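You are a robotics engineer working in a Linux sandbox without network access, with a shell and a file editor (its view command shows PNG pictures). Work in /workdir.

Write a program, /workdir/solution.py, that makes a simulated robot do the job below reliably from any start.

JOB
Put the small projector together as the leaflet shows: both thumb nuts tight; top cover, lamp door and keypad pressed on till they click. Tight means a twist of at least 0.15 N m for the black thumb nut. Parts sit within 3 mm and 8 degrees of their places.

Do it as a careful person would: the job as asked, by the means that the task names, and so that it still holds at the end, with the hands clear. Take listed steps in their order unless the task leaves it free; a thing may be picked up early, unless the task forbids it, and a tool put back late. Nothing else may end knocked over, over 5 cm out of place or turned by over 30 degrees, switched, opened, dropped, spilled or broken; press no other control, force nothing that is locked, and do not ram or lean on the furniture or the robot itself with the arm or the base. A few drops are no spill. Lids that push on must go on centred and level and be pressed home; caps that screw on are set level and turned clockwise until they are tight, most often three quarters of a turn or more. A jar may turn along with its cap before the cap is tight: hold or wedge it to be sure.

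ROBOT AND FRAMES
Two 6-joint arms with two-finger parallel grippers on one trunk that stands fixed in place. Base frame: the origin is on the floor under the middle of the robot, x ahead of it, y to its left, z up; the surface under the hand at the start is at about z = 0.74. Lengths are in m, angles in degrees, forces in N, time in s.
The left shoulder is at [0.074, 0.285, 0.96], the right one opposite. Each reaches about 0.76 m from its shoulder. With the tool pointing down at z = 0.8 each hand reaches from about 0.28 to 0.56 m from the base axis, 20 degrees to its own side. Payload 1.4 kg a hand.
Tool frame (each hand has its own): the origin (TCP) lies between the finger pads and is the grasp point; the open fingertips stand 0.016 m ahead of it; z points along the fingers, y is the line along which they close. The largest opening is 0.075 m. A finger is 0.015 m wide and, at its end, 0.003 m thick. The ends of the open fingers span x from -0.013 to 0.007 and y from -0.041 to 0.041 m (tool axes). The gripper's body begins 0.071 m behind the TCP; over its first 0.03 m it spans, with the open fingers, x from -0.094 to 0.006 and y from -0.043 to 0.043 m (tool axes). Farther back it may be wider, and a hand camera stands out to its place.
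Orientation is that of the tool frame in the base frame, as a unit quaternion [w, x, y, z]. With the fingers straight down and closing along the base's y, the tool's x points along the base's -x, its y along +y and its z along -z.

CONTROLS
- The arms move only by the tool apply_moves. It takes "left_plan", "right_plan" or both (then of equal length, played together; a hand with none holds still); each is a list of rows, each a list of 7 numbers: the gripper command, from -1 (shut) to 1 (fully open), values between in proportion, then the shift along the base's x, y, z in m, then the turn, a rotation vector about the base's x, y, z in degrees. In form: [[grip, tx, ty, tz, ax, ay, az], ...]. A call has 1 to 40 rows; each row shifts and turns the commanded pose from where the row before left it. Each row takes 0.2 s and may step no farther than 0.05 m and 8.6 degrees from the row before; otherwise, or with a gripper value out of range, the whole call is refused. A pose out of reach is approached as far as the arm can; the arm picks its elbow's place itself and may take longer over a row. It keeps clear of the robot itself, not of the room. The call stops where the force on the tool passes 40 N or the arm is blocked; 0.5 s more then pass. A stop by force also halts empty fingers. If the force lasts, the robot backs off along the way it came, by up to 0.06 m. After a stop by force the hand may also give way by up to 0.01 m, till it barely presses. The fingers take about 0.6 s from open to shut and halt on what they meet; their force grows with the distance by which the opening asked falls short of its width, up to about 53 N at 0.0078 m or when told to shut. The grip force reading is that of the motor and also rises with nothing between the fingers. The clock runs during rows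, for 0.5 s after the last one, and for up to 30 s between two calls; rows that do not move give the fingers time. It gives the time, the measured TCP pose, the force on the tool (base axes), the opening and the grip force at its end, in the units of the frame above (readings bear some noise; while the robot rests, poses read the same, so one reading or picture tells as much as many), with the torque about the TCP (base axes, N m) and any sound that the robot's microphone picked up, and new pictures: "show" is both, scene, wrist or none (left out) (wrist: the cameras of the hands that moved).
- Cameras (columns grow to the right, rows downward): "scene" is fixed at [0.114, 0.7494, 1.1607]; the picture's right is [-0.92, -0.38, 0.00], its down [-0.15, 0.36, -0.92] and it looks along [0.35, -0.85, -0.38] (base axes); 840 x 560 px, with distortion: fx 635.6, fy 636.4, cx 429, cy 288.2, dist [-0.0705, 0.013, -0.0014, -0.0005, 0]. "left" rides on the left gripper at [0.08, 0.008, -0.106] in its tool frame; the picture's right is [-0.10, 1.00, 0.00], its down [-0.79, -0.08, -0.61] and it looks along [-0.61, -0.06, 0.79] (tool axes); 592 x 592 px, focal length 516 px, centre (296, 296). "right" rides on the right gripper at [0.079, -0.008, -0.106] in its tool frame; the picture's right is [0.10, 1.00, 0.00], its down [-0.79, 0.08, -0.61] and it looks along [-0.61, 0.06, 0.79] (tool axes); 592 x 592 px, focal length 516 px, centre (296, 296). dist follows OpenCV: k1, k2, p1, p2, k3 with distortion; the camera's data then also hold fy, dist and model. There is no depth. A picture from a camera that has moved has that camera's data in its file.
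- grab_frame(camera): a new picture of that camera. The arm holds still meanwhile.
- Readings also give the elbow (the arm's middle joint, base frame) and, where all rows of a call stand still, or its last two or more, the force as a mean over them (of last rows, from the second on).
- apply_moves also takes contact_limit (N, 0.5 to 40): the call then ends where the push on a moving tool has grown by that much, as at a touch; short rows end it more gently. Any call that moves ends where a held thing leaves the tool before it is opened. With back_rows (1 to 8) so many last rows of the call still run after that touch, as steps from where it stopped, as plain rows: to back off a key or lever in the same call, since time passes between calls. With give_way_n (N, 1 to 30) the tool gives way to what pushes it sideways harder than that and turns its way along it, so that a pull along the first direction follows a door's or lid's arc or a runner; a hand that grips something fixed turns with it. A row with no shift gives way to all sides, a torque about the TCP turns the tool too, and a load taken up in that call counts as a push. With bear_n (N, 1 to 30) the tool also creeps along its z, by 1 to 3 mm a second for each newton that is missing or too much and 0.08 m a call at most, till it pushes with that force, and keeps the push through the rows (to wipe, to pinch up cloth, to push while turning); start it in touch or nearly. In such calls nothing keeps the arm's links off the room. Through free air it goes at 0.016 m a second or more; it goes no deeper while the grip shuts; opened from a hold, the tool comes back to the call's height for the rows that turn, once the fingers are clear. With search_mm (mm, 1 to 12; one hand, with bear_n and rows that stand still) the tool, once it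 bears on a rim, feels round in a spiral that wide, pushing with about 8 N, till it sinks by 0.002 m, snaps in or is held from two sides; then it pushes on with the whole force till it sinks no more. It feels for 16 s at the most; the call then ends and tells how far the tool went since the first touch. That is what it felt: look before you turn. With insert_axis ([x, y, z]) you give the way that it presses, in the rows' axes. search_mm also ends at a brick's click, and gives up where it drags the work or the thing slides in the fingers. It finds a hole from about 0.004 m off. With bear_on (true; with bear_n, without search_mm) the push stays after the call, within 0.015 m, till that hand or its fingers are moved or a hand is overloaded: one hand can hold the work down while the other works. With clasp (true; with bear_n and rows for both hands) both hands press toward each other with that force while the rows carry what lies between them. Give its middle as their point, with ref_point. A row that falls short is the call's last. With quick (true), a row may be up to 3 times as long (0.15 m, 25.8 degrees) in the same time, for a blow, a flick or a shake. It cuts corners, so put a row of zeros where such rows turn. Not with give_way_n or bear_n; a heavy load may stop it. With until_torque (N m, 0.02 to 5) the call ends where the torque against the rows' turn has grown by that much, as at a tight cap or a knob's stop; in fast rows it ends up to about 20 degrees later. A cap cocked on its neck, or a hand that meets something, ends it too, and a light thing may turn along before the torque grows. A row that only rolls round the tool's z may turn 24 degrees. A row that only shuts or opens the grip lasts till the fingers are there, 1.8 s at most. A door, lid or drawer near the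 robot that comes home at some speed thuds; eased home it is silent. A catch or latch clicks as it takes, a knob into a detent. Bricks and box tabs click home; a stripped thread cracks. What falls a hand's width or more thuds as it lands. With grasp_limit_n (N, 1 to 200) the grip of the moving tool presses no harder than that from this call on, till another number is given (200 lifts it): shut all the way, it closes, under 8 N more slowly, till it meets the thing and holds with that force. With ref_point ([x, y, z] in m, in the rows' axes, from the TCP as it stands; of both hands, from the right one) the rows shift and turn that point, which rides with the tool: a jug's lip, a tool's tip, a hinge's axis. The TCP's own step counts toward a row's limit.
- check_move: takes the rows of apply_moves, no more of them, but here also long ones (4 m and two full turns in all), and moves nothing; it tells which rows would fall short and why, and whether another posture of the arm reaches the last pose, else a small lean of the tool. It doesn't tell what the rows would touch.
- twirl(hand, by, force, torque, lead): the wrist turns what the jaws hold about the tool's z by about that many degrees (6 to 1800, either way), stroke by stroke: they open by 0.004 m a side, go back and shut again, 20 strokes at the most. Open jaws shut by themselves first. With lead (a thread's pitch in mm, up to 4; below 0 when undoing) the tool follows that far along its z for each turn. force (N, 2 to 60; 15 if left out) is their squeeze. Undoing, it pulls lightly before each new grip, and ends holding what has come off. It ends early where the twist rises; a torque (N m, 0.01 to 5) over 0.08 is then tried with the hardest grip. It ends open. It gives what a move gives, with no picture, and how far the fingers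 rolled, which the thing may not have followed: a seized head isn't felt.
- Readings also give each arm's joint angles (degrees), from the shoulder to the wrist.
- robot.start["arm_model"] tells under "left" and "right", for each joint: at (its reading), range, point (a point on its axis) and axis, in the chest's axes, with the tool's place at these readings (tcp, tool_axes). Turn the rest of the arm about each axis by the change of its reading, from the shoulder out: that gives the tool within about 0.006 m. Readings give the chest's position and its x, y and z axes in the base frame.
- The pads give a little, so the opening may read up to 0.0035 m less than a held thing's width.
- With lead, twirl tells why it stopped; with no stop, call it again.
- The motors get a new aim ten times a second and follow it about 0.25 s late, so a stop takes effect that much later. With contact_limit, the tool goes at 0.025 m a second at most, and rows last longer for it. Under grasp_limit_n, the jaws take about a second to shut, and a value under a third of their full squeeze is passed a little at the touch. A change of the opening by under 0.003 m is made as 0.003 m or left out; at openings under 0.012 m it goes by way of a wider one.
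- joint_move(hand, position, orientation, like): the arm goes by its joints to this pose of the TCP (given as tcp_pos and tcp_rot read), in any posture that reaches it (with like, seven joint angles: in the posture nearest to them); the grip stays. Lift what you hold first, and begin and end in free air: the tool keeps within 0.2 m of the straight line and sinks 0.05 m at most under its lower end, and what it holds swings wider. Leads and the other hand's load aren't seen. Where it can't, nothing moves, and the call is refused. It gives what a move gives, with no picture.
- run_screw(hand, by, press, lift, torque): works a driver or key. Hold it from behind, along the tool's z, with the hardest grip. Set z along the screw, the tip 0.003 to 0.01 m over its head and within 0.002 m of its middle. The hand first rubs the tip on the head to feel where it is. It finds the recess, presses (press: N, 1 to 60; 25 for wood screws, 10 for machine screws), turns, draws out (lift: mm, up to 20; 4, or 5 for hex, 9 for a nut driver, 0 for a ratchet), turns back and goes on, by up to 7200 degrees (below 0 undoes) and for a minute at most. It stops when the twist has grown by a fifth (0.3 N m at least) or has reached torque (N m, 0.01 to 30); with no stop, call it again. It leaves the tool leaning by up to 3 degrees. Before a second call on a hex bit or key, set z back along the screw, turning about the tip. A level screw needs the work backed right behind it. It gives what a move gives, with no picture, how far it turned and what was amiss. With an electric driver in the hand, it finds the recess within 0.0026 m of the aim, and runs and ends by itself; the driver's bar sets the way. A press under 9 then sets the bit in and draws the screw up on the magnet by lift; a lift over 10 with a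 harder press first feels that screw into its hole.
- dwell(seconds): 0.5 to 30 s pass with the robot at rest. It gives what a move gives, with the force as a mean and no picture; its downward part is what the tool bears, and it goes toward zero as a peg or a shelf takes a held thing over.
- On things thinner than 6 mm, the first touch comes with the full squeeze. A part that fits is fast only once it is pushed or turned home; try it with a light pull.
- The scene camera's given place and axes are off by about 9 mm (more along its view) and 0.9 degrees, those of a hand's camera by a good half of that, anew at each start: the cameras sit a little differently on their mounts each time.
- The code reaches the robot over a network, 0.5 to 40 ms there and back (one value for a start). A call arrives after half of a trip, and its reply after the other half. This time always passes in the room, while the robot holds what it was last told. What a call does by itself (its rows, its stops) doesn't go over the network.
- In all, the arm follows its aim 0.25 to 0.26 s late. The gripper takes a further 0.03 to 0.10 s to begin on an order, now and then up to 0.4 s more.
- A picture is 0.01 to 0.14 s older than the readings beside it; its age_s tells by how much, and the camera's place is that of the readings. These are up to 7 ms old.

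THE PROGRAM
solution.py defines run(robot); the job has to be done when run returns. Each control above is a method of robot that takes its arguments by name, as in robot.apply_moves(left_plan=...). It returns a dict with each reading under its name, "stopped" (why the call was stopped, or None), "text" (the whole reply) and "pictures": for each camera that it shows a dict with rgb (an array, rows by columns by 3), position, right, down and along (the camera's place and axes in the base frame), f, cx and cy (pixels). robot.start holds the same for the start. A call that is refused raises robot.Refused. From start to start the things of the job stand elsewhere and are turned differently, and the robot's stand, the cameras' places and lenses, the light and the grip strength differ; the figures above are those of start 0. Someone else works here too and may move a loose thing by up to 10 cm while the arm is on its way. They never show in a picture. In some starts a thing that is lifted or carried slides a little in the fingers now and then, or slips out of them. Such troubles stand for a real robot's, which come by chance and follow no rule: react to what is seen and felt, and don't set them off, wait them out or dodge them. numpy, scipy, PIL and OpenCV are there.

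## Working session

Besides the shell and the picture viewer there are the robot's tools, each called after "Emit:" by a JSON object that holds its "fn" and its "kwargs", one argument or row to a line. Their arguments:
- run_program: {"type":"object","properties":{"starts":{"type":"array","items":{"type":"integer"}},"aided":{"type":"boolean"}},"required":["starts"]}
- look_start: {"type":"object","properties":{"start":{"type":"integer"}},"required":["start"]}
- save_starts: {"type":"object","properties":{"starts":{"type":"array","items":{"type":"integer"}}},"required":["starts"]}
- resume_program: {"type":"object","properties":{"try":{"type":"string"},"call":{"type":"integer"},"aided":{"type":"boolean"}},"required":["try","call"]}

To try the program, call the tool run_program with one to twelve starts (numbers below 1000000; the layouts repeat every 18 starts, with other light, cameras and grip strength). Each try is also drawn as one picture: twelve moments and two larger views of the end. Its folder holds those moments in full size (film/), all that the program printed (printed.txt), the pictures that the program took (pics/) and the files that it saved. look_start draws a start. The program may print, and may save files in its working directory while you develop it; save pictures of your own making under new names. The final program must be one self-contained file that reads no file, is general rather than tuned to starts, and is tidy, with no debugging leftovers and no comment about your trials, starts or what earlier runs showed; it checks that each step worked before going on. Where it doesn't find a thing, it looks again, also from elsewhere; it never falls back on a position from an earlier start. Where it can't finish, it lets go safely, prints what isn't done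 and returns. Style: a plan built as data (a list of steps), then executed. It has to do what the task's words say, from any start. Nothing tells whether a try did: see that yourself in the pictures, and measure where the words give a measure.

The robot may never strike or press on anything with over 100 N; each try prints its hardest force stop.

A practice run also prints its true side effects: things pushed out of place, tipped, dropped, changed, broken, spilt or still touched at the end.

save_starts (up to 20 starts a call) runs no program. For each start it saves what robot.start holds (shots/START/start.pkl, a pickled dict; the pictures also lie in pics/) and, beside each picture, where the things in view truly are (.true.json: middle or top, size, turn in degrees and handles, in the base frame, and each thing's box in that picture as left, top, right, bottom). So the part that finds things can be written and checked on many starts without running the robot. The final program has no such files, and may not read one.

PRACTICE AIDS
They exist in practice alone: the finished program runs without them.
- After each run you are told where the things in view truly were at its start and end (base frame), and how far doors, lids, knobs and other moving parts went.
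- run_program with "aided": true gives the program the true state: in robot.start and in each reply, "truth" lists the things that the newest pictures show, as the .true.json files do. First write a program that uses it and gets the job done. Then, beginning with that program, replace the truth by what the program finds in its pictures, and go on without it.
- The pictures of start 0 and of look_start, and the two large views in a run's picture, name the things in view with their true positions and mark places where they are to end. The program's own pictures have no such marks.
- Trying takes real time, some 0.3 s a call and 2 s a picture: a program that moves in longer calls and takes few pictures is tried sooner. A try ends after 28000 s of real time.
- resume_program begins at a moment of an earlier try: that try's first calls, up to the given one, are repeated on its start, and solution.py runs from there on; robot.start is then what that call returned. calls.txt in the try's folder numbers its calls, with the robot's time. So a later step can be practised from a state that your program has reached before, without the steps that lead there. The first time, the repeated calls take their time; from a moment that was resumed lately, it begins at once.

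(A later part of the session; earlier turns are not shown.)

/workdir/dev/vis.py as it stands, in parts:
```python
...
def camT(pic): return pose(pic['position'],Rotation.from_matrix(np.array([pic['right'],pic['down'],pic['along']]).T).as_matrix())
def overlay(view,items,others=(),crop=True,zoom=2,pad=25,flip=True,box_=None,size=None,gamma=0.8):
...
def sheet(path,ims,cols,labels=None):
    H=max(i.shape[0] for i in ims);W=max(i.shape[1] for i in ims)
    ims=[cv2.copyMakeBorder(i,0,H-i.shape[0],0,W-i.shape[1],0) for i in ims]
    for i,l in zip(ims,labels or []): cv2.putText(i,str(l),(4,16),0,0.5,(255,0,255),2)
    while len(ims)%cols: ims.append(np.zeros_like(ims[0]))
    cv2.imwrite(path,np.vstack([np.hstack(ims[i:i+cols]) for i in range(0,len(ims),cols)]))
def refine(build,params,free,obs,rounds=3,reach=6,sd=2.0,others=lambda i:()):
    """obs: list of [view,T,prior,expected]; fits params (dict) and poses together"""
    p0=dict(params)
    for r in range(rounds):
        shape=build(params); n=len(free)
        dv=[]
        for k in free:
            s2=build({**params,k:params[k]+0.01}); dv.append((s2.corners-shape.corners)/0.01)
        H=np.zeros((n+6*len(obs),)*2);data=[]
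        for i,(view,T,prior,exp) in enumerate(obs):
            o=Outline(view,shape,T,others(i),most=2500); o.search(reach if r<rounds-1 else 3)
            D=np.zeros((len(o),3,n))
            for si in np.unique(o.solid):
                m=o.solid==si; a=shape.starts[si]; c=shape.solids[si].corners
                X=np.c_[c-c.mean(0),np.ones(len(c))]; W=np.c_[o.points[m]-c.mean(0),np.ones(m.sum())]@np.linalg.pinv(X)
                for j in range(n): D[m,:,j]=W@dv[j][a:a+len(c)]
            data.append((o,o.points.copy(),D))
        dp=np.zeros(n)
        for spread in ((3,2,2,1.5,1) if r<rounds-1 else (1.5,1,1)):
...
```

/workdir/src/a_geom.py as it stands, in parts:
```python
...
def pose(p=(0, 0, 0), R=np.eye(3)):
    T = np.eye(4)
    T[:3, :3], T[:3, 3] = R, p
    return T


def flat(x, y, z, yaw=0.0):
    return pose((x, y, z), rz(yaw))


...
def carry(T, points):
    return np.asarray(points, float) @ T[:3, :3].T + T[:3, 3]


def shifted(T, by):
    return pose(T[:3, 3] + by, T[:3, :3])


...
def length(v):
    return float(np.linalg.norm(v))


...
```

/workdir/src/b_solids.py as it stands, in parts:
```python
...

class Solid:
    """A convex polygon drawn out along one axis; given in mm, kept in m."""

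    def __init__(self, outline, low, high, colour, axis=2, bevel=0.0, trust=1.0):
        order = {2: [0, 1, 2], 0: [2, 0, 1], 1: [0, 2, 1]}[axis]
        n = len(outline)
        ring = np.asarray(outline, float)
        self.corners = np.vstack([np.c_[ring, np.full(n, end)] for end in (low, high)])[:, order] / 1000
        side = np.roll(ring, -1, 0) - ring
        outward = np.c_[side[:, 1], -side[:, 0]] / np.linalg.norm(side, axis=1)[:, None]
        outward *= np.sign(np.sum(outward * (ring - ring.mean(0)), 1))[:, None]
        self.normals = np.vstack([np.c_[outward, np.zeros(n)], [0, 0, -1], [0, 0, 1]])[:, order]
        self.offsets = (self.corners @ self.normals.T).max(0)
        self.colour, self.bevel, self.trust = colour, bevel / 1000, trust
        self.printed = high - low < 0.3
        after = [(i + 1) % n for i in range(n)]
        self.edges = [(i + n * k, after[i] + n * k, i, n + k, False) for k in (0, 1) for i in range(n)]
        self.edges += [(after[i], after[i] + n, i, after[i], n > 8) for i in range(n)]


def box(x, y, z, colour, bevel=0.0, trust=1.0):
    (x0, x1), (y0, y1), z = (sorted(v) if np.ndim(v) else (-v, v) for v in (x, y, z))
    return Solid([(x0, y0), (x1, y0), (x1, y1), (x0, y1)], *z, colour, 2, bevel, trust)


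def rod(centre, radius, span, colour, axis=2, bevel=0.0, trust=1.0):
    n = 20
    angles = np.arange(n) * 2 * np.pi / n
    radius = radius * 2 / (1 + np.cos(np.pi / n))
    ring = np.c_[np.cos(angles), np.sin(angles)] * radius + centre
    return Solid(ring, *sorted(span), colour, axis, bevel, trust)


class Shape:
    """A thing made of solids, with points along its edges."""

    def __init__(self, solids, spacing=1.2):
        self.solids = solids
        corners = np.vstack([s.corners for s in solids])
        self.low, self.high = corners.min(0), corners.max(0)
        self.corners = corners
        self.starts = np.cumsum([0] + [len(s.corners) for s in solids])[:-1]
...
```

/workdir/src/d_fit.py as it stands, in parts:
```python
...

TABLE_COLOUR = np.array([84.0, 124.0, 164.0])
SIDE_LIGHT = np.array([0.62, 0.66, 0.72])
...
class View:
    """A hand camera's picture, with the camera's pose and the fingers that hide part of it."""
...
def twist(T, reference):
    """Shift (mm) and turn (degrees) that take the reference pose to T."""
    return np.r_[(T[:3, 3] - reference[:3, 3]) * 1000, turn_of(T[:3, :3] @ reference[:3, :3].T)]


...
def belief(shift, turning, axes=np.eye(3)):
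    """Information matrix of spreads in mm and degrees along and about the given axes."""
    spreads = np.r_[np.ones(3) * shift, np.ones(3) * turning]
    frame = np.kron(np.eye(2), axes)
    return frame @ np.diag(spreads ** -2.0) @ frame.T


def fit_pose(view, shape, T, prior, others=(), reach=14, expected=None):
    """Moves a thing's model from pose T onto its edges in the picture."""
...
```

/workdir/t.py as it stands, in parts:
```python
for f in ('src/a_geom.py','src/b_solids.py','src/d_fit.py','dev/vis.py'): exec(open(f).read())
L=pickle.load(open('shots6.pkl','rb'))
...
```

View /workdir/v/a.jpg

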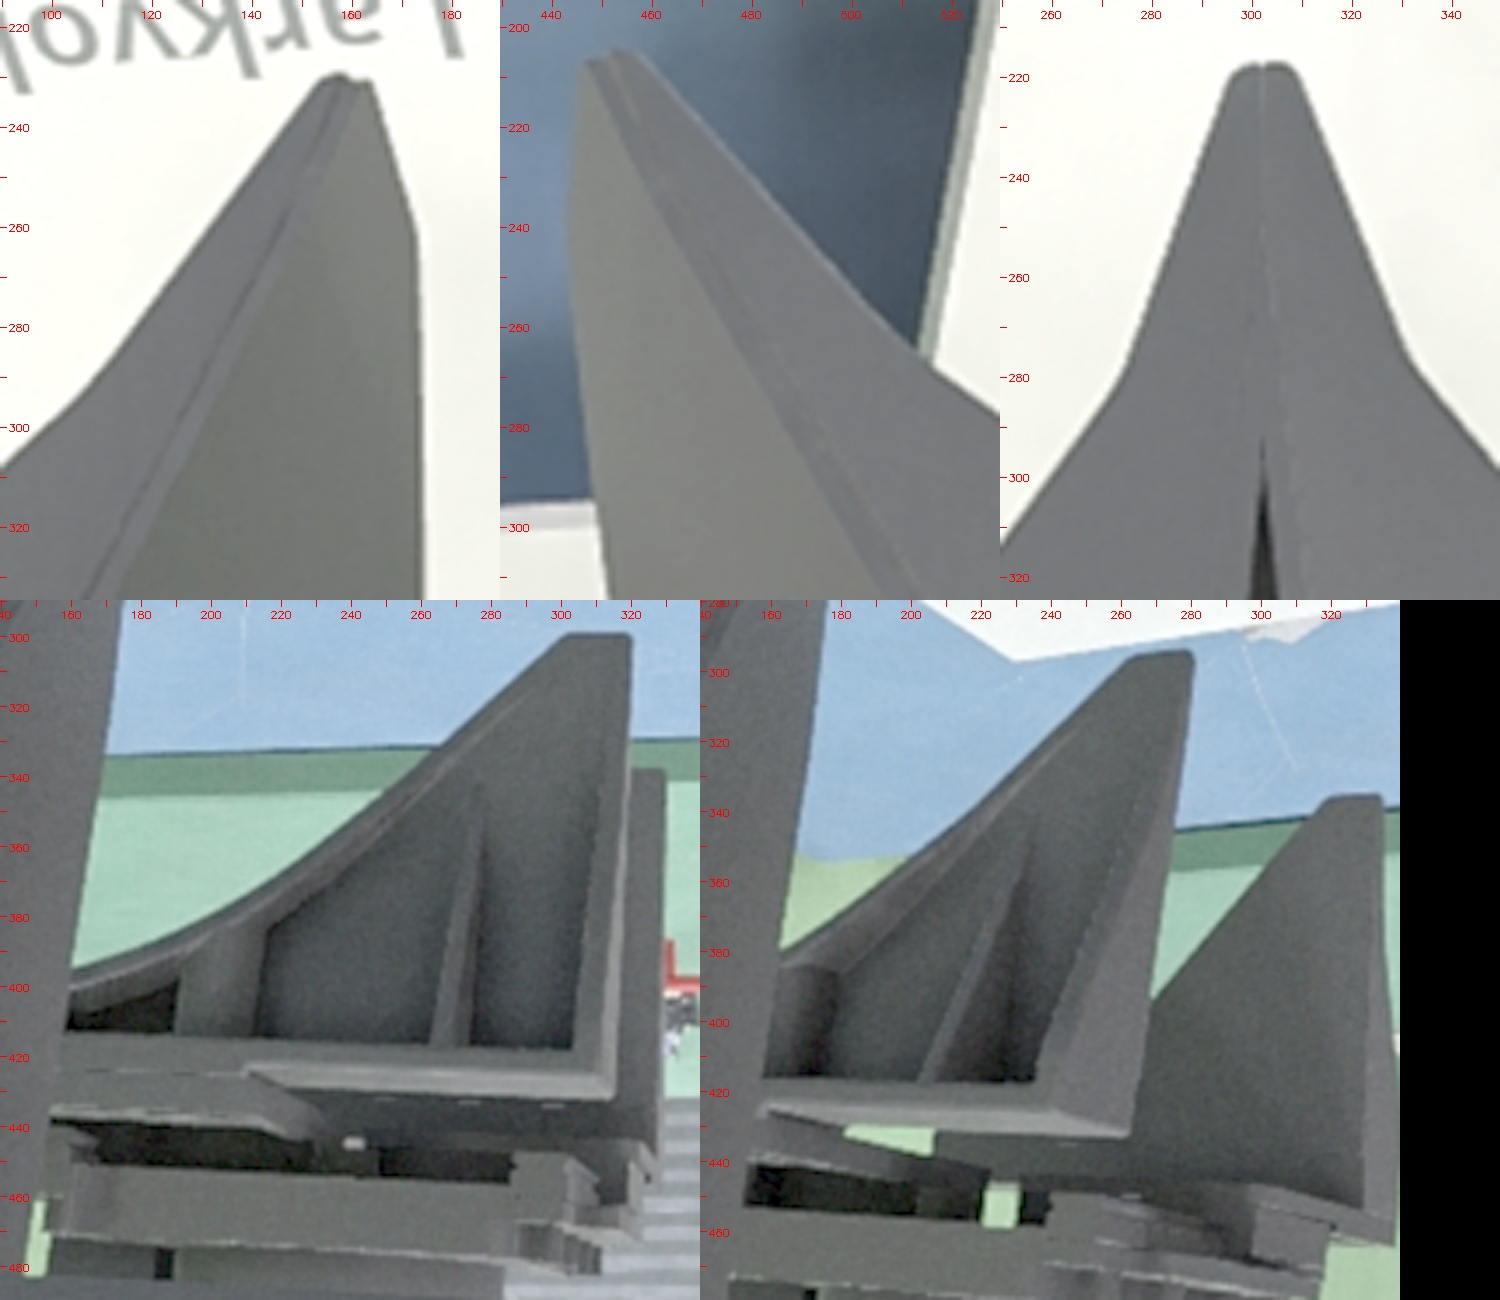

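```bash
cd /workdir; python - <<'E'
s=open('src/b_solids.py').read()
a=s.index('class Solid:'); b=s.index('class Shape:')
new='''class Solid:
    """A convex body between two rings of corners; given in mm, kept in m."""

    def __init__(self, first, second, colour, bevel=0.0, trust=1.0):
        first, second = np.asarray(first, float), np.asarray(second, float)
        n = len(first)
        self.corners = np.vstack([first, second]) / 1000
        sides = np.cross(np.roll(second, -1, 0) - first, np.roll(first, -1, 0) - second)
        ends = [np.cross(ring, np.roll(ring, -1, 0)).sum(0) for ring in (first, second)]
        normals = np.vstack([sides, ends])
        middles = np.vstack([(first + np.roll(second, -1, 0)) / 2, first.mean(0), second.mean(0)])
        normals *= np.sign(np.sum(normals * (middles - self.corners.mean(0) * 1000), 1))[:, None]
        self.normals = normals / np.linalg.norm(normals, axis=1)[:, None]
        self.offsets = (self.corners @ self.normals.T).max(0)
        self.colour, self.bevel, self.trust = colour, bevel / 1000, trust
        after = [(i + 1) % n for i in range(n)]
        self.edges = [(i + n * k, after[i] + n * k, i, n + k, False) for k in (0, 1) for i in range(n)]
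        self.edges += [(after[i], after[i] + n, i, after[i], n > 8) for i in range(n)]


def span_of(value):
    return sorted(value) if np.ndim(value) else (-value, value)


def prism(outline, span, colour, axis=2, bevel=0.0, trust=1.0):
    return Solid(*(np.insert(np.asarray(outline, float), axis, end, 1) for end in span_of(span)), colour, bevel, trust)


def rectangle(x, y, z):
    (x0, x1), (y0, y1) = span_of(x), span_of(y)
    return [(x0, y0, z), (x1, y0, z), (x1, y1, z), (x0, y1, z)]


def box(x, y, z, colour, bevel=0.0, trust=1.0):
    return Solid(*(rectangle(x, y, end) for end in span_of(z)), colour, bevel, trust)


def rod(centre, radius, span, colour, axis=2, bevel=0.0, trust=1.0, n=20):
    angles = np.arange(n) * 2 * np.pi / n
    radius = radius * 2 / (1 + np.cos(np.pi / n))
    return prism(np.c_[np.cos(angles), np.sin(angles)] * radius + centre, span, colour, axis, bevel, trust)


'''
open('src/b_solids.py','w').write(s[:a]+new+s[b:])
s=open('dev/vis.py').read()
s=s.replace("""        shape=build(params); n=len(free)
        dv=[]
        for k in free:
            s2=build({**params,k:params[k]+0.01}); dv.append((s2.corners-shape.corners)/0.01)
        H=np.zeros((n+6*len(obs),)*2);data=[]
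        for i,(view,T,prior,exp) in enumerate(obs):
""","""        n=len(free)
        H=np.zeros((n+6*len(obs),)*2);data=[]
        for i,(view,T,prior,exp) in enumerate(obs):
            if i==0 or each:
                bb=(lambda p:build(p,i)) if each else build
                shape=bb(params); dv=[(bb({**params,k:params[k]+0.01}).corners-shape.corners)/0.01 for k in free]
""").replace("others=lambda i:()):","others=lambda i:(),each=False):")
open('dev/vis.py','w').write(s)
E
cat > dev/all.py <<'E'
import glob
for f in sorted(glob.glob('/workdir/src/*.py'))+['/workdir/dev/vis.py']: exec(compile(open(f).read(),f,'exec'))
def quat_R(q): return Rotation.from_quat([q[1],q[2],q[3],q[0]]).as_matrix()
E
cat > dev/mfinger.py <<'E'
exec(open('dev/all.py').read())
L=pickle.load(open('shots6.pkl','rb'))[48:55]
P=dict(tx=0,ty=0,tz=0,l0=-2,l1=-13,l2=-19,l3=-40,l4=-62,l5=-85,o0=2,o2=6.5,o4=22,o5=25,i2=0,i5=3,k=-8,k4=-48,h5=7,b=-60)
def build(p,i):
    op=L[i]['opening']*500 if i<5 else 37.5
    t=np.array([p['tx'],p['ty'],p['tz']]) if i<5 else np.zeros(3)
    zs=[16,0,p['k'],-30,p['k4'],p['b']]
    o=np.interp(zs[::-1],[p['b'],p['k4'],p['k'],16],[p['o5'],p['o4'],p['o2'],p['o0']])[::-1]
    n=np.interp(zs[::-1],[p['b'],p['k'],16],[p['i5'],p['i2'],0])[::-1]
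    h=np.interp(zs[::-1],[p['b'],16],[p['h5'],7])[::-1]
    S=[]
    for s in(1,-1):
        r=[np.array(rectangle((p['l%d'%k],h[k]),(s*(op+n[k]),s*(op+o[k])),zs[k]))+t for k in range(6)]
        S+=[Solid(r[k],r[k+1],(62,64,66)) for k in range(5)]
    return Shape(S,0.5)
obs=[];W=[]
for i,l in enumerate(L):
    C=camT(l['pic']); v=View(l['pic'],C)
    if i<5:
        T=pose(l['p'],quat_R(l['rot'])); W.append([(Shape([box(2000,2000,(0,1),(225,228,220))]),flat(0,0,0.78))])
        m=Shape([box((-100,100),(38,100),(100,101),(60,60,60))]); v.fingers=[(Shape([box(40,(14,40),(49,50),(60,60,60))]),C)]
        if i==0:
            f=fit_pose(v,build(P,0),T,belief(5,.05),W[0],reach=30); print(f.share,twist(f.T,T)); d=f.T[:3,3]-T[:3,3]
        T=shifted(T,d); obs.append([v,T,belief(.001,.001),T])
    else:
        T=pose(l['left'][0],quat_R(l['left'][1])); W.append([])
        v.fingers=[(build(P,0),pose(l['p'],quat_R(l['rot'])))]
        f=fit_pose(v,build(P,i),T,belief(15,3),reach=60); print(f.share,twist(f.T,T)); obs.append([v,f.T,belief(15,3),T])
P=refine(build,P,list(P),obs,rounds=8,reach=16,sd=5,others=lambda i:W[i],each=True)
sheet('v/a.jpg',[overlay(obs[i][0],[(build(P,i),obs[i][1])],W[i],zoom=1.3,box_=(0,180,592,520),flip=False) for i in (0,2,3,4,5,6)],2)
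E
python dev/mfinger.py
```

```text
0.45663676891017346 [-3.16  2.99 -2.05  0.   -0.   -0.  ]
0.5165794106117793 [-1.59 15.33 20.43  3.05  0.32 -0.84]
0.6556453668482598 [-17.1   10.16  23.33   2.77   1.1    0.91]
tx=0.81(0.1)  ty=-0.80  tz=-3.05(0.2)  l0=-6.91(0.3)  l1=-19.00(0.2)  l2=-29.13(0.2)  l3=-45.70(0.3)  l4=-65.39(0.4)  l5=-110.10(0.9)  o0=2.42  o2=6.86  o4=19.27(0.2)  o5=25.97(0.2)  i2=0.85  i5=4.88(0.3)  k=-11.18(0.2)  k4=-45.87(0.3)  h5=9.74(0.3)  b=-66.01(0.5)
```

View /workdir/v/a.jpg

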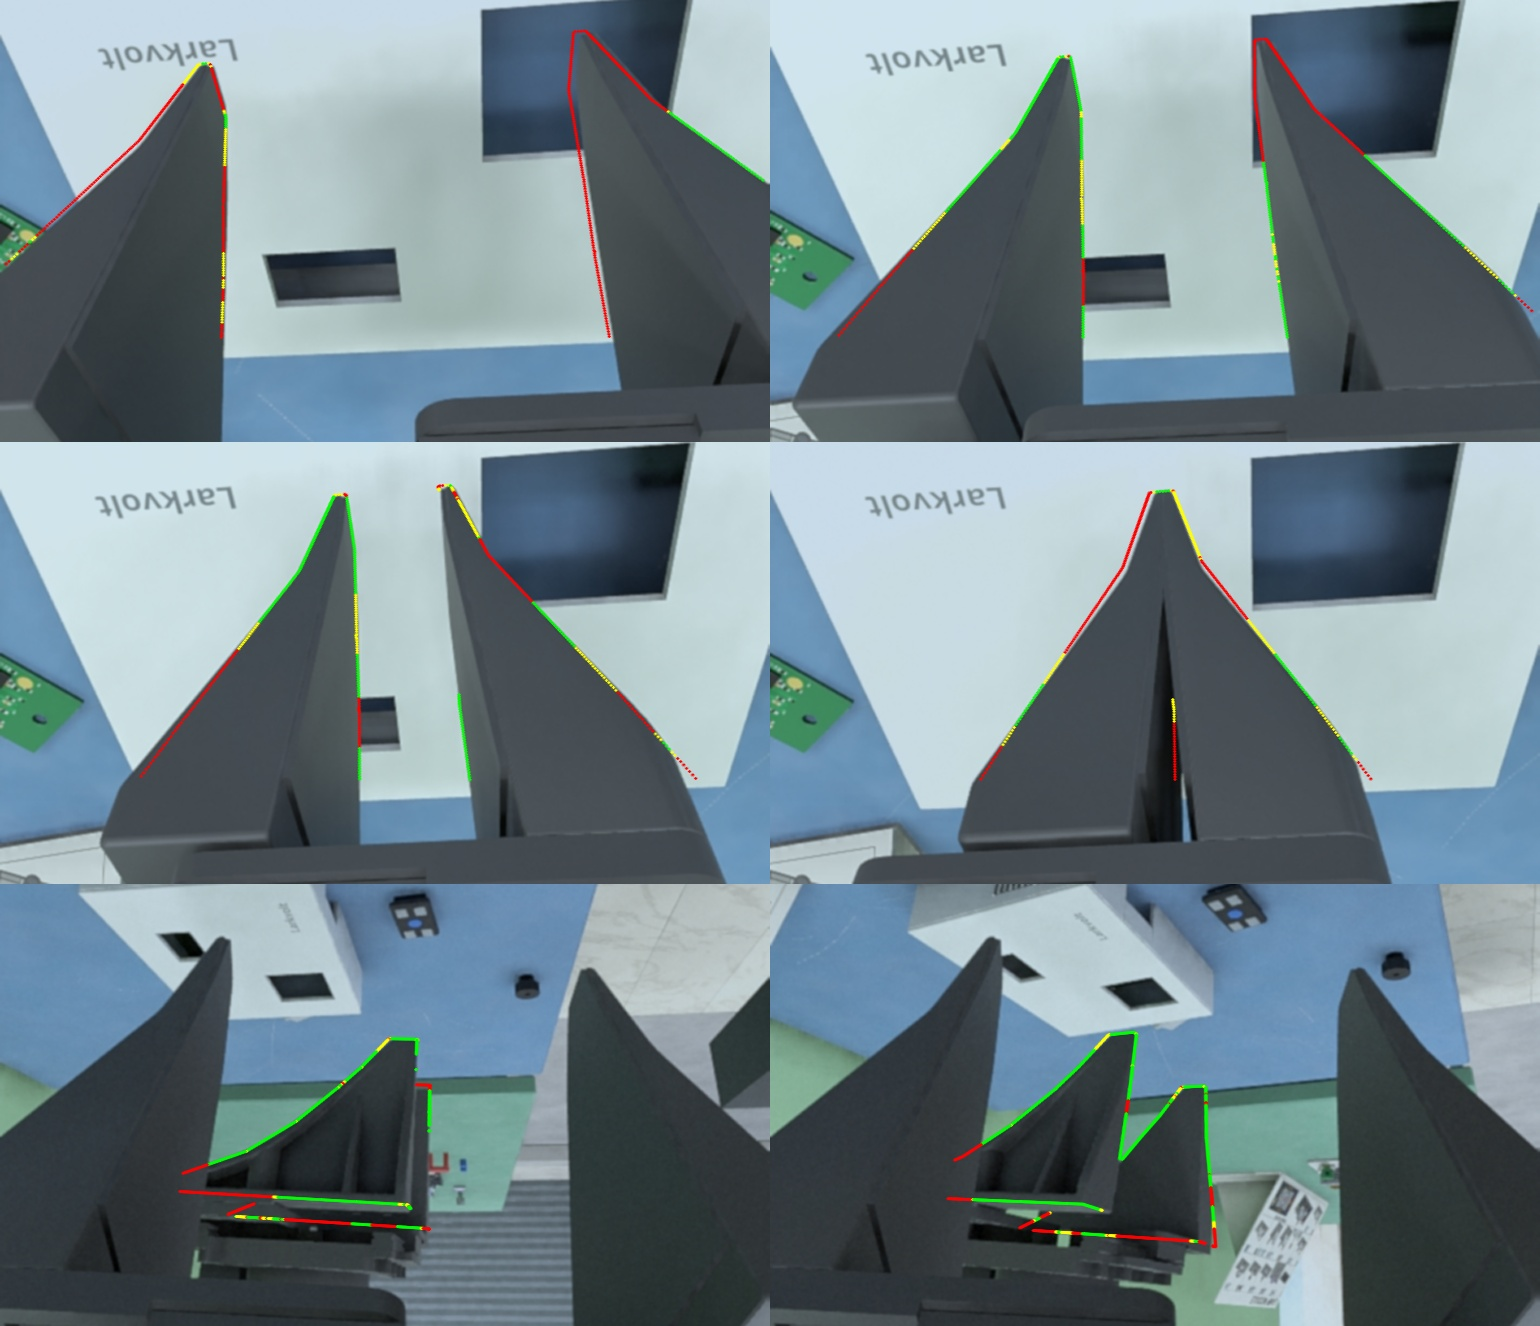

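```bash
cd /workdir; python - <<'E'
s=open('dev/mfinger.py').read()
s=s.replace("f=fit_pose(v,build(P,0),T,belief(5,.05),W[0],reach=30); print(f.share,twist(f.T,T)); d=f.T[:3,3]-T[:3,3]",
"""tips=np.c_[(np.array([[157,229],[453,204.5]])-v.centre)/v.f,[1,1]]; m=tips.mean(0)*77/length(tips[0]-tips[1])
            d=carry(C,m/1000)-carry(T,[.007,0,.016]); print('shift in tool',d@T[:3,:3]*1000)""")
s=s.replace("rounds=8,reach=16","rounds=8,reach=10").replace("l0=-2,l1=-13,l2=-19,l3=-40,l4=-62,l5=-85","l0=-6,l1=-18,l2=-28,l3=-45,l4=-65,l5=-100").replace("k=-8","k=-11").replace("(225,228,220)","(190,205,200)")
open('dev/mfinger.py','w').write(s)
E
python dev/mfinger.py
```

```text
shift in tool [ 5.74  3.95 -4.7 ]
0.5706582345639569 [-3.6  -1.94 29.94  2.02  2.69 -2.42]
0.7263318242429282 [-13.62  18.37  24.91   4.57   1.06   2.32]
tx=-1.40(0.1)  ty=-1.80  tz=3.86(0.2)  l0=-9.76(0.3)  l1=-18.41(0.2)  l2=-31.41(0.3)  l3=-46.42(0.4)  l4=-66.05(0.5)  l5=-115.59(1.0)  o0=2.06  o2=6.88  o4=17.64(0.2)  o5=25.83(0.2)  i2=0.91  i5=6.05(0.3)  k=-14.11(0.2)  k4=-42.99(0.4)  h5=10.33(0.2)  b=-64.82(0.5)
```

View /workdir/v/a.jpg

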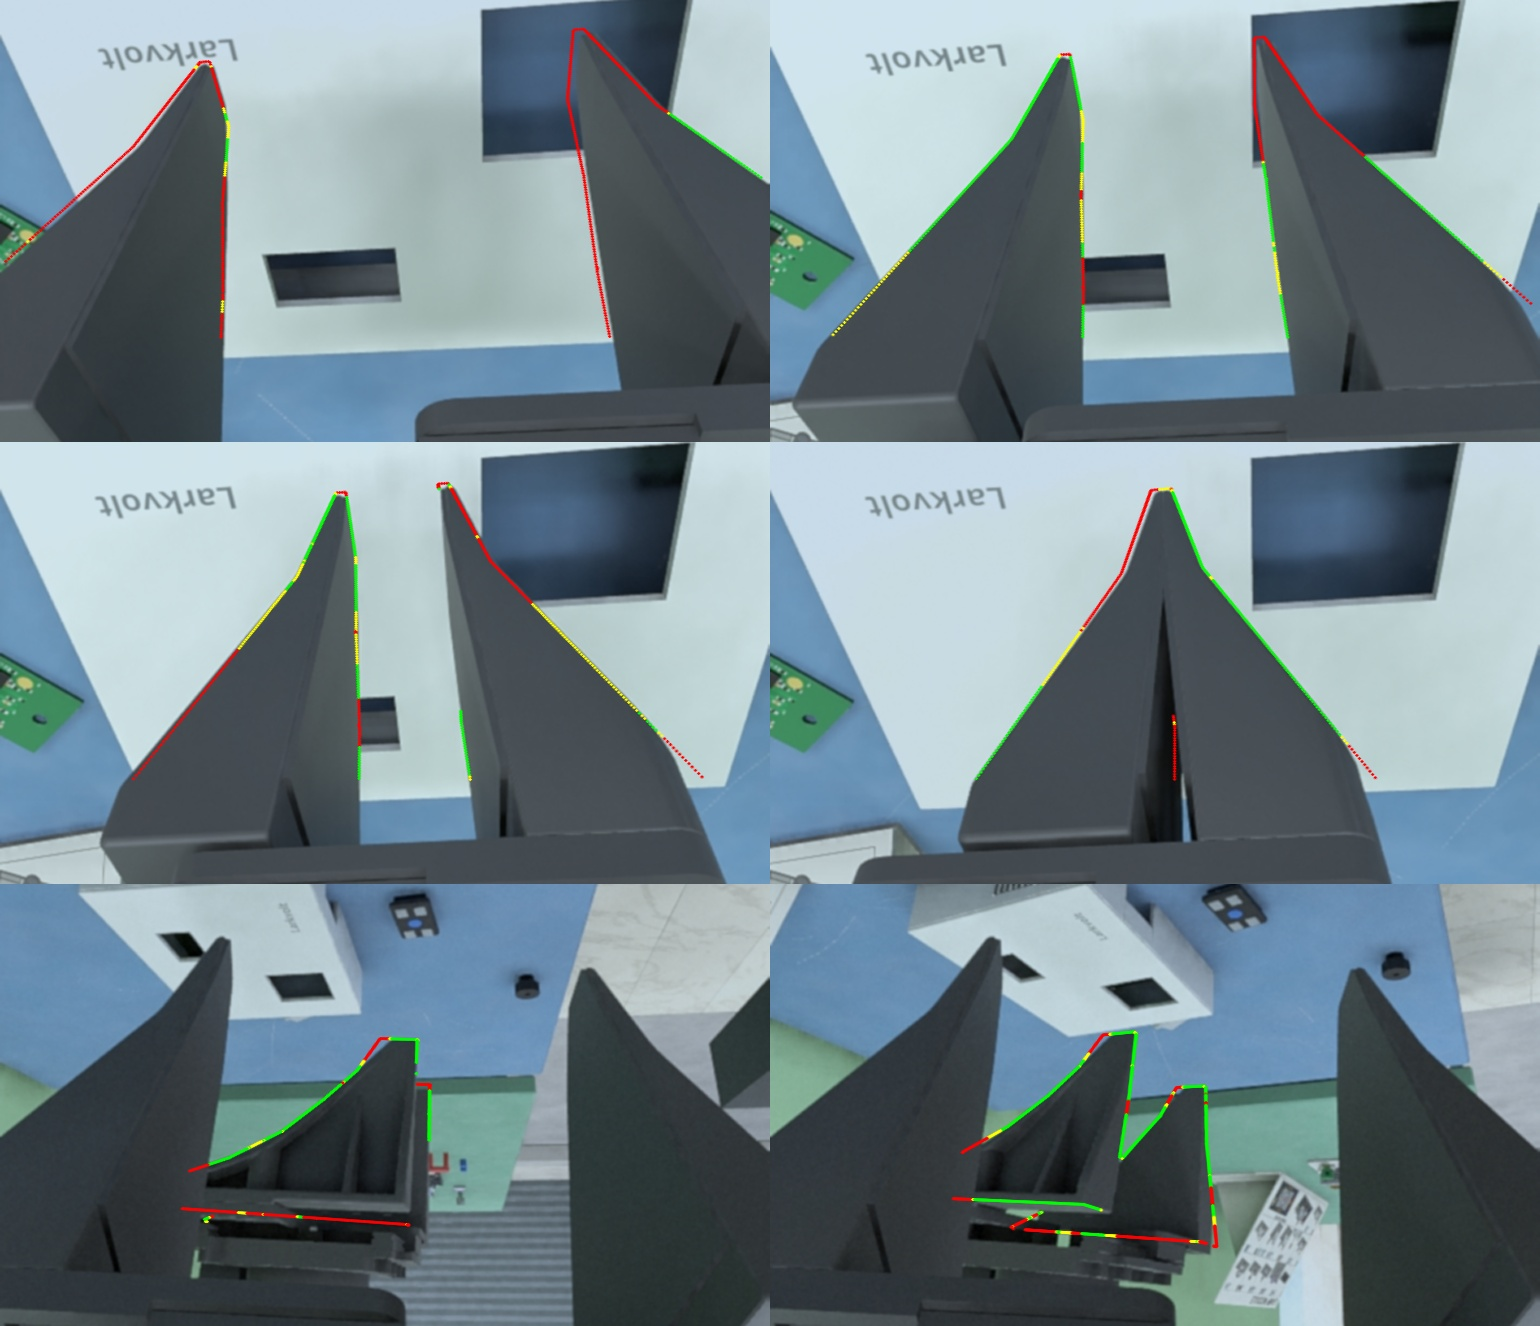

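```bash
cd /workdir; python - <<'E'
s=open('dev/mfinger.py').read()
s=s.replace("def build(p,i):","P.update({f'c{i}':0 for i in range(1,5)}); P['w4']=0\ndef build(p,i):")
s=s.replace("t=np.array([p['tx'],p['ty'],p['tz']]) if","op+=p['w4']*(i==4); t=np.array([p['tx'],p['ty']+p.get(f'c{i}',0),p['tz']]) if")
s=s.replace("l0=-6,l1=-18,l2=-28,l3=-45,l4=-65,l5=-100","l0=-4,l1=-17,l2=-26,l3=-42,l4=-62,l5=-94").replace("rounds=8,reach=10,sd=5","rounds=8,reach=8,sd=1.5")
open('dev/mfinger.py','w').write(s)
E
python dev/mfinger.py
```

```text
shift in tool [ 5.74  3.95 -4.7 ]
0.5160299862606171 [-4.18 -8.21 30.38  2.29  2.58 -2.6 ]
0.6699971229438983 [-14.91  15.16  25.44   4.54   1.94   1.65]
tx=-1.87(0.1)  ty=-1.05  tz=3.67(0.1)  l0=-5.03(0.2)  l1=-18.68(0.2)  l2=-29.36(0.2)  l3=-44.14(0.3)  l4=-63.78(0.4)  l5=-97.29(0.7)  o0=2.51  o2=7.43  o4=20.13(0.2)  o5=26.04(0.2)  i2=0.90  i5=4.16(0.2)  k=-12.48(0.1)  k4=-45.61(0.3)  h5=8.96(0.2)  b=-64.39(0.4)  c1=-0.78  c2=-0.69  c3=-0.73  c4=-0.48  w4=-0.83
```

View /workdir/v/a.jpg

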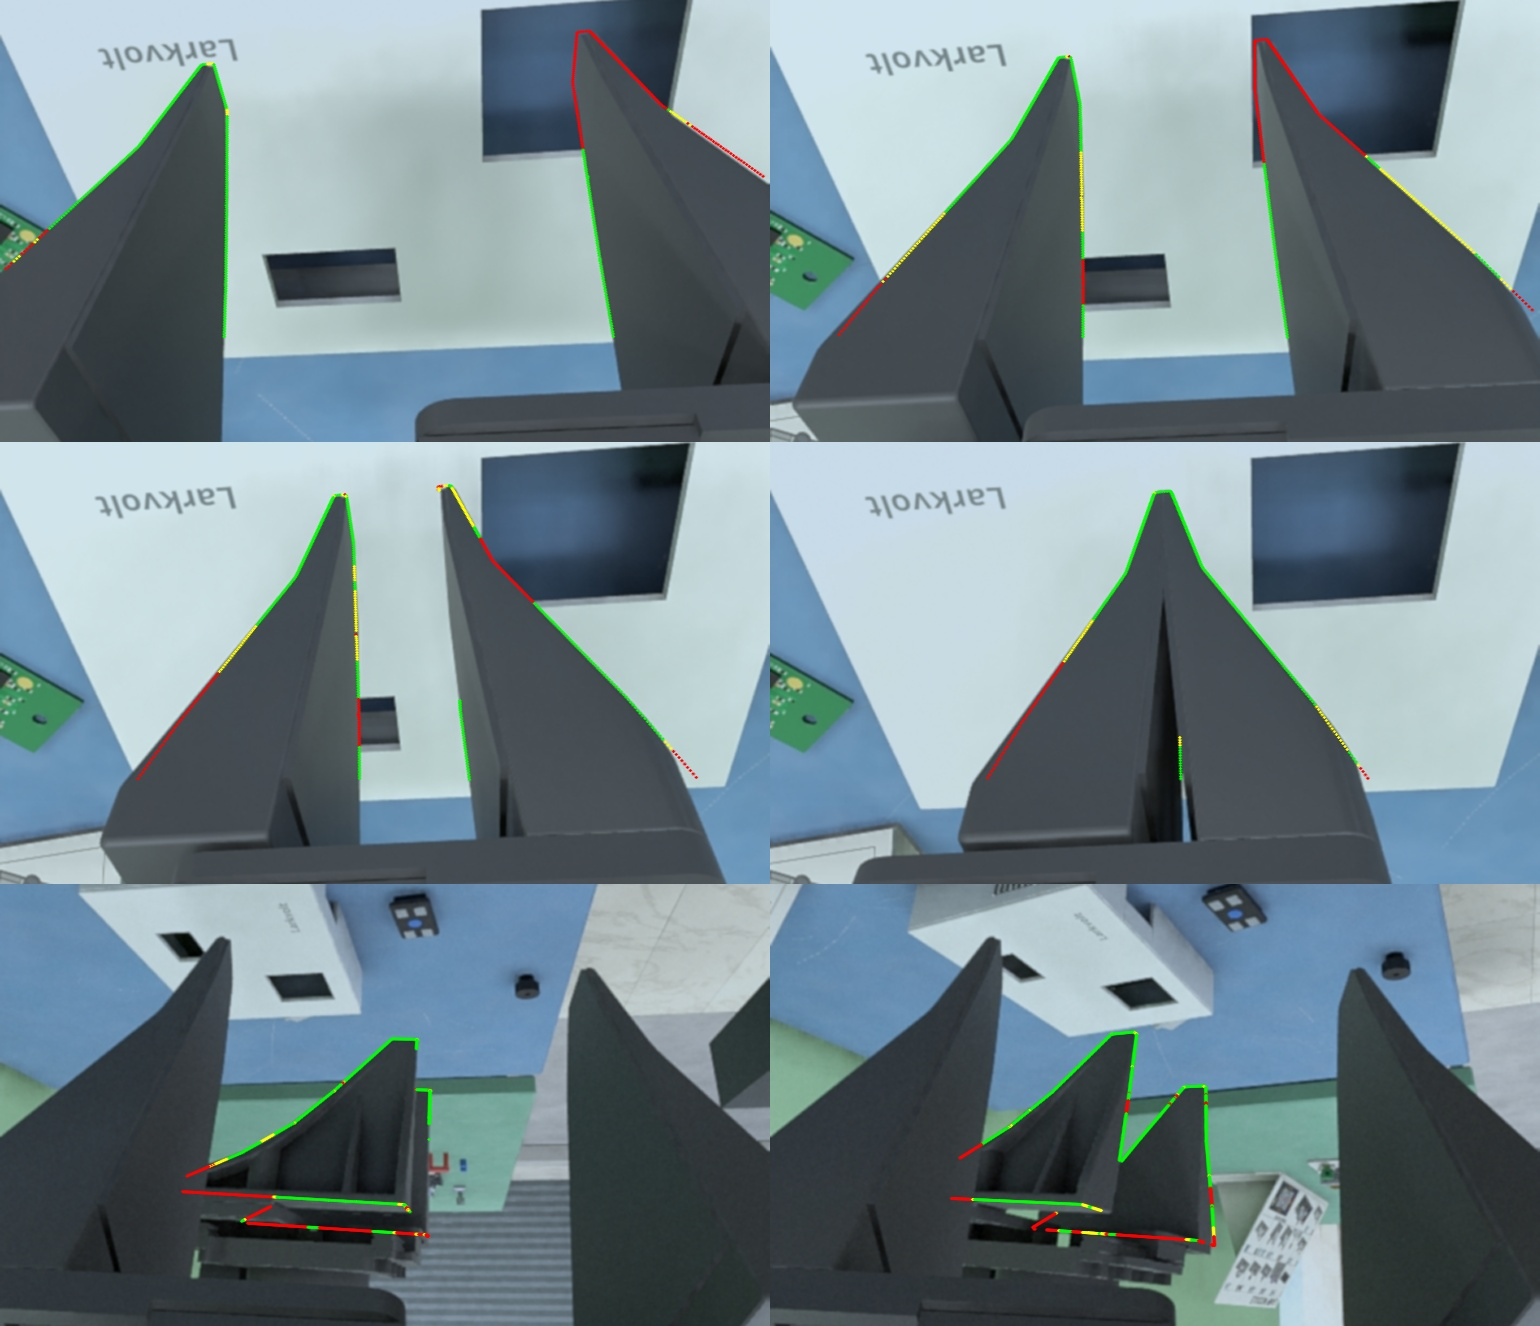

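```bash
cd /workdir
cat > dev/cr.py <<'E'
exec(open('dev/all.py').read())
S0=pickle.load(open('shots0.pkl','rb'));S1=pickle.load(open('shots1.pkl','rb'))
def shot(k): return (S0 if k[0]=='a' else S1)[int(k[1:])]
if __name__=='__main__':
    ims=[]
    for a in sys.argv[2:]:
        k,*b=a.split(','); l=shot(k); v=View(l['pic'],camT(l['pic']))
        u,w,h=[int(x) for x in b] if b else (296,140,140)
        im=(255*np.clip(l['pic']['rgb']*v.gain/255,0,1)**0.7).astype(np.uint8)[:,:,::-1]
        im=cv2.copyMakeBorder(im,300,300,300,300,0)[300+w-h:300+w+h,300+u-h:300+u+h]
        ims.append(cv2.resize(im,(380,380),interpolation=cv2.INTER_CUBIC)[::-1,::-1].copy())
    sheet('v/a.jpg',ims,int(sys.argv[1]),sys.argv[2:])
E
python dev/cr.py 5 b{0..19}
```

```text
(no output)
```

View /workdir/v/a.jpg

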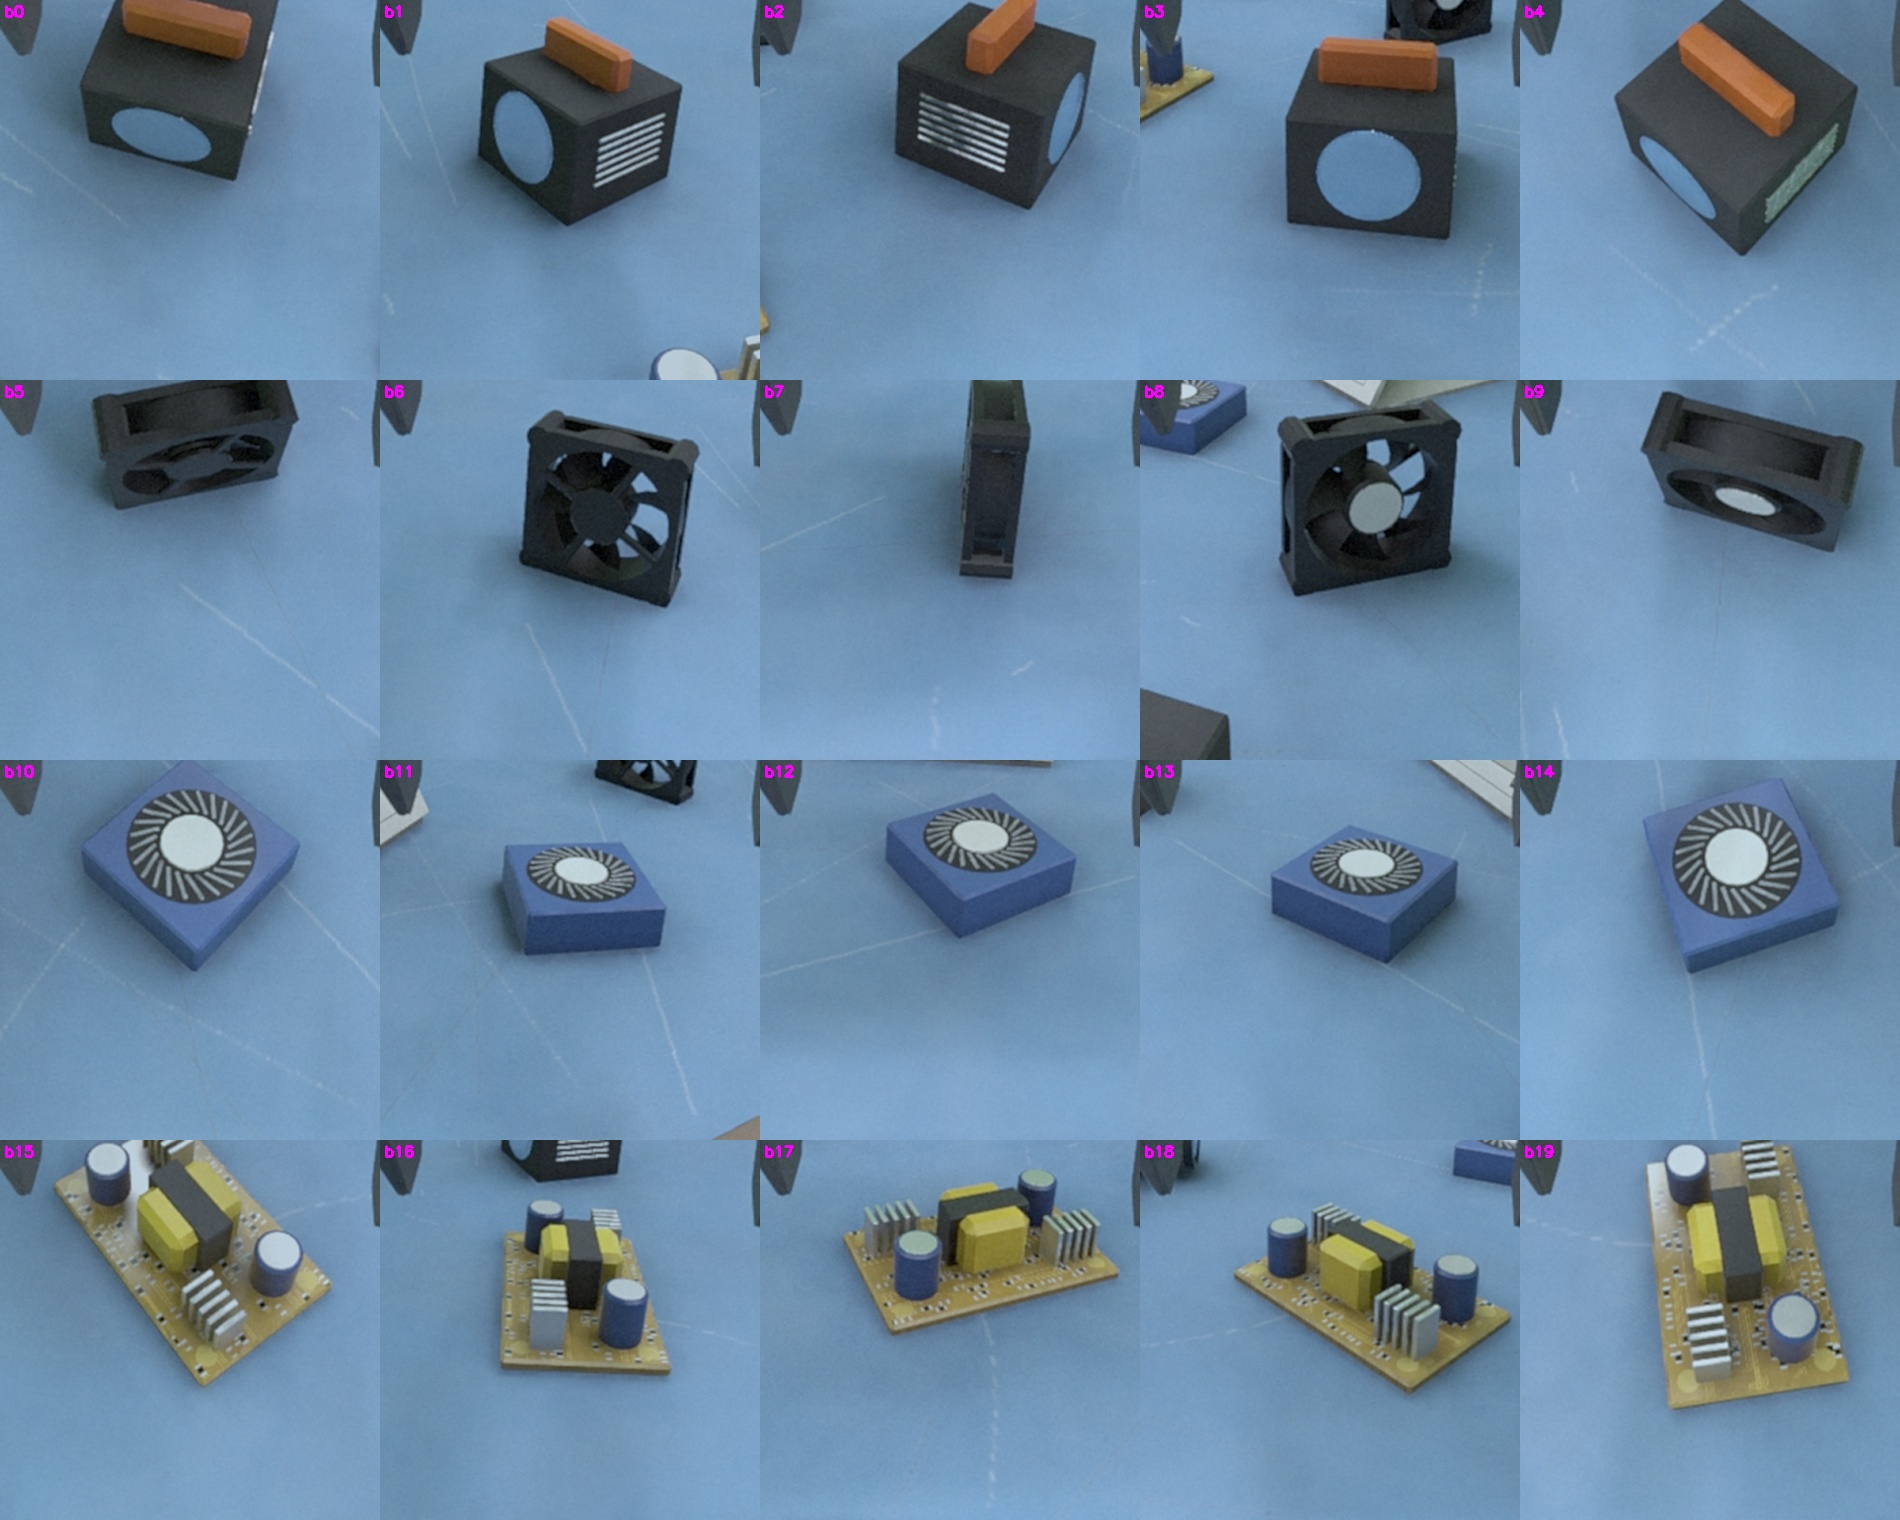

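```bash
cd /workdir; sed -i 's/TABLE_COLOUR = np.array(\[84.0, 124.0, 164.0\])/TABLE_COLOUR = np.array([92.0, 125.0, 166.0])/' src/d_fit.py; python dev/cr.py 5 b{20..42} a11 a12 a13 a14 a15 a16 a42
```

```text
(no output)
```

View /workdir/v/a.jpg

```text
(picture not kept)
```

```bash
cd /workdir; sed -i 's/(380,380)/(Z,Z)/; s/^    ims=\[\]/    ims=[]; Z=min(380,1700\/\/int(sys.argv[1]))/' dev/cr.py; python dev/cr.py 5 a44,296,140,80 a45,296,140,80 b48,296,140,80 a53,296,140,100 a54,296,140,100 a55,296,140,100 a56 a{46..52},296,296,296 b{43..47},296,296,296 a14,296,296,296
```

```text
(no output)
```

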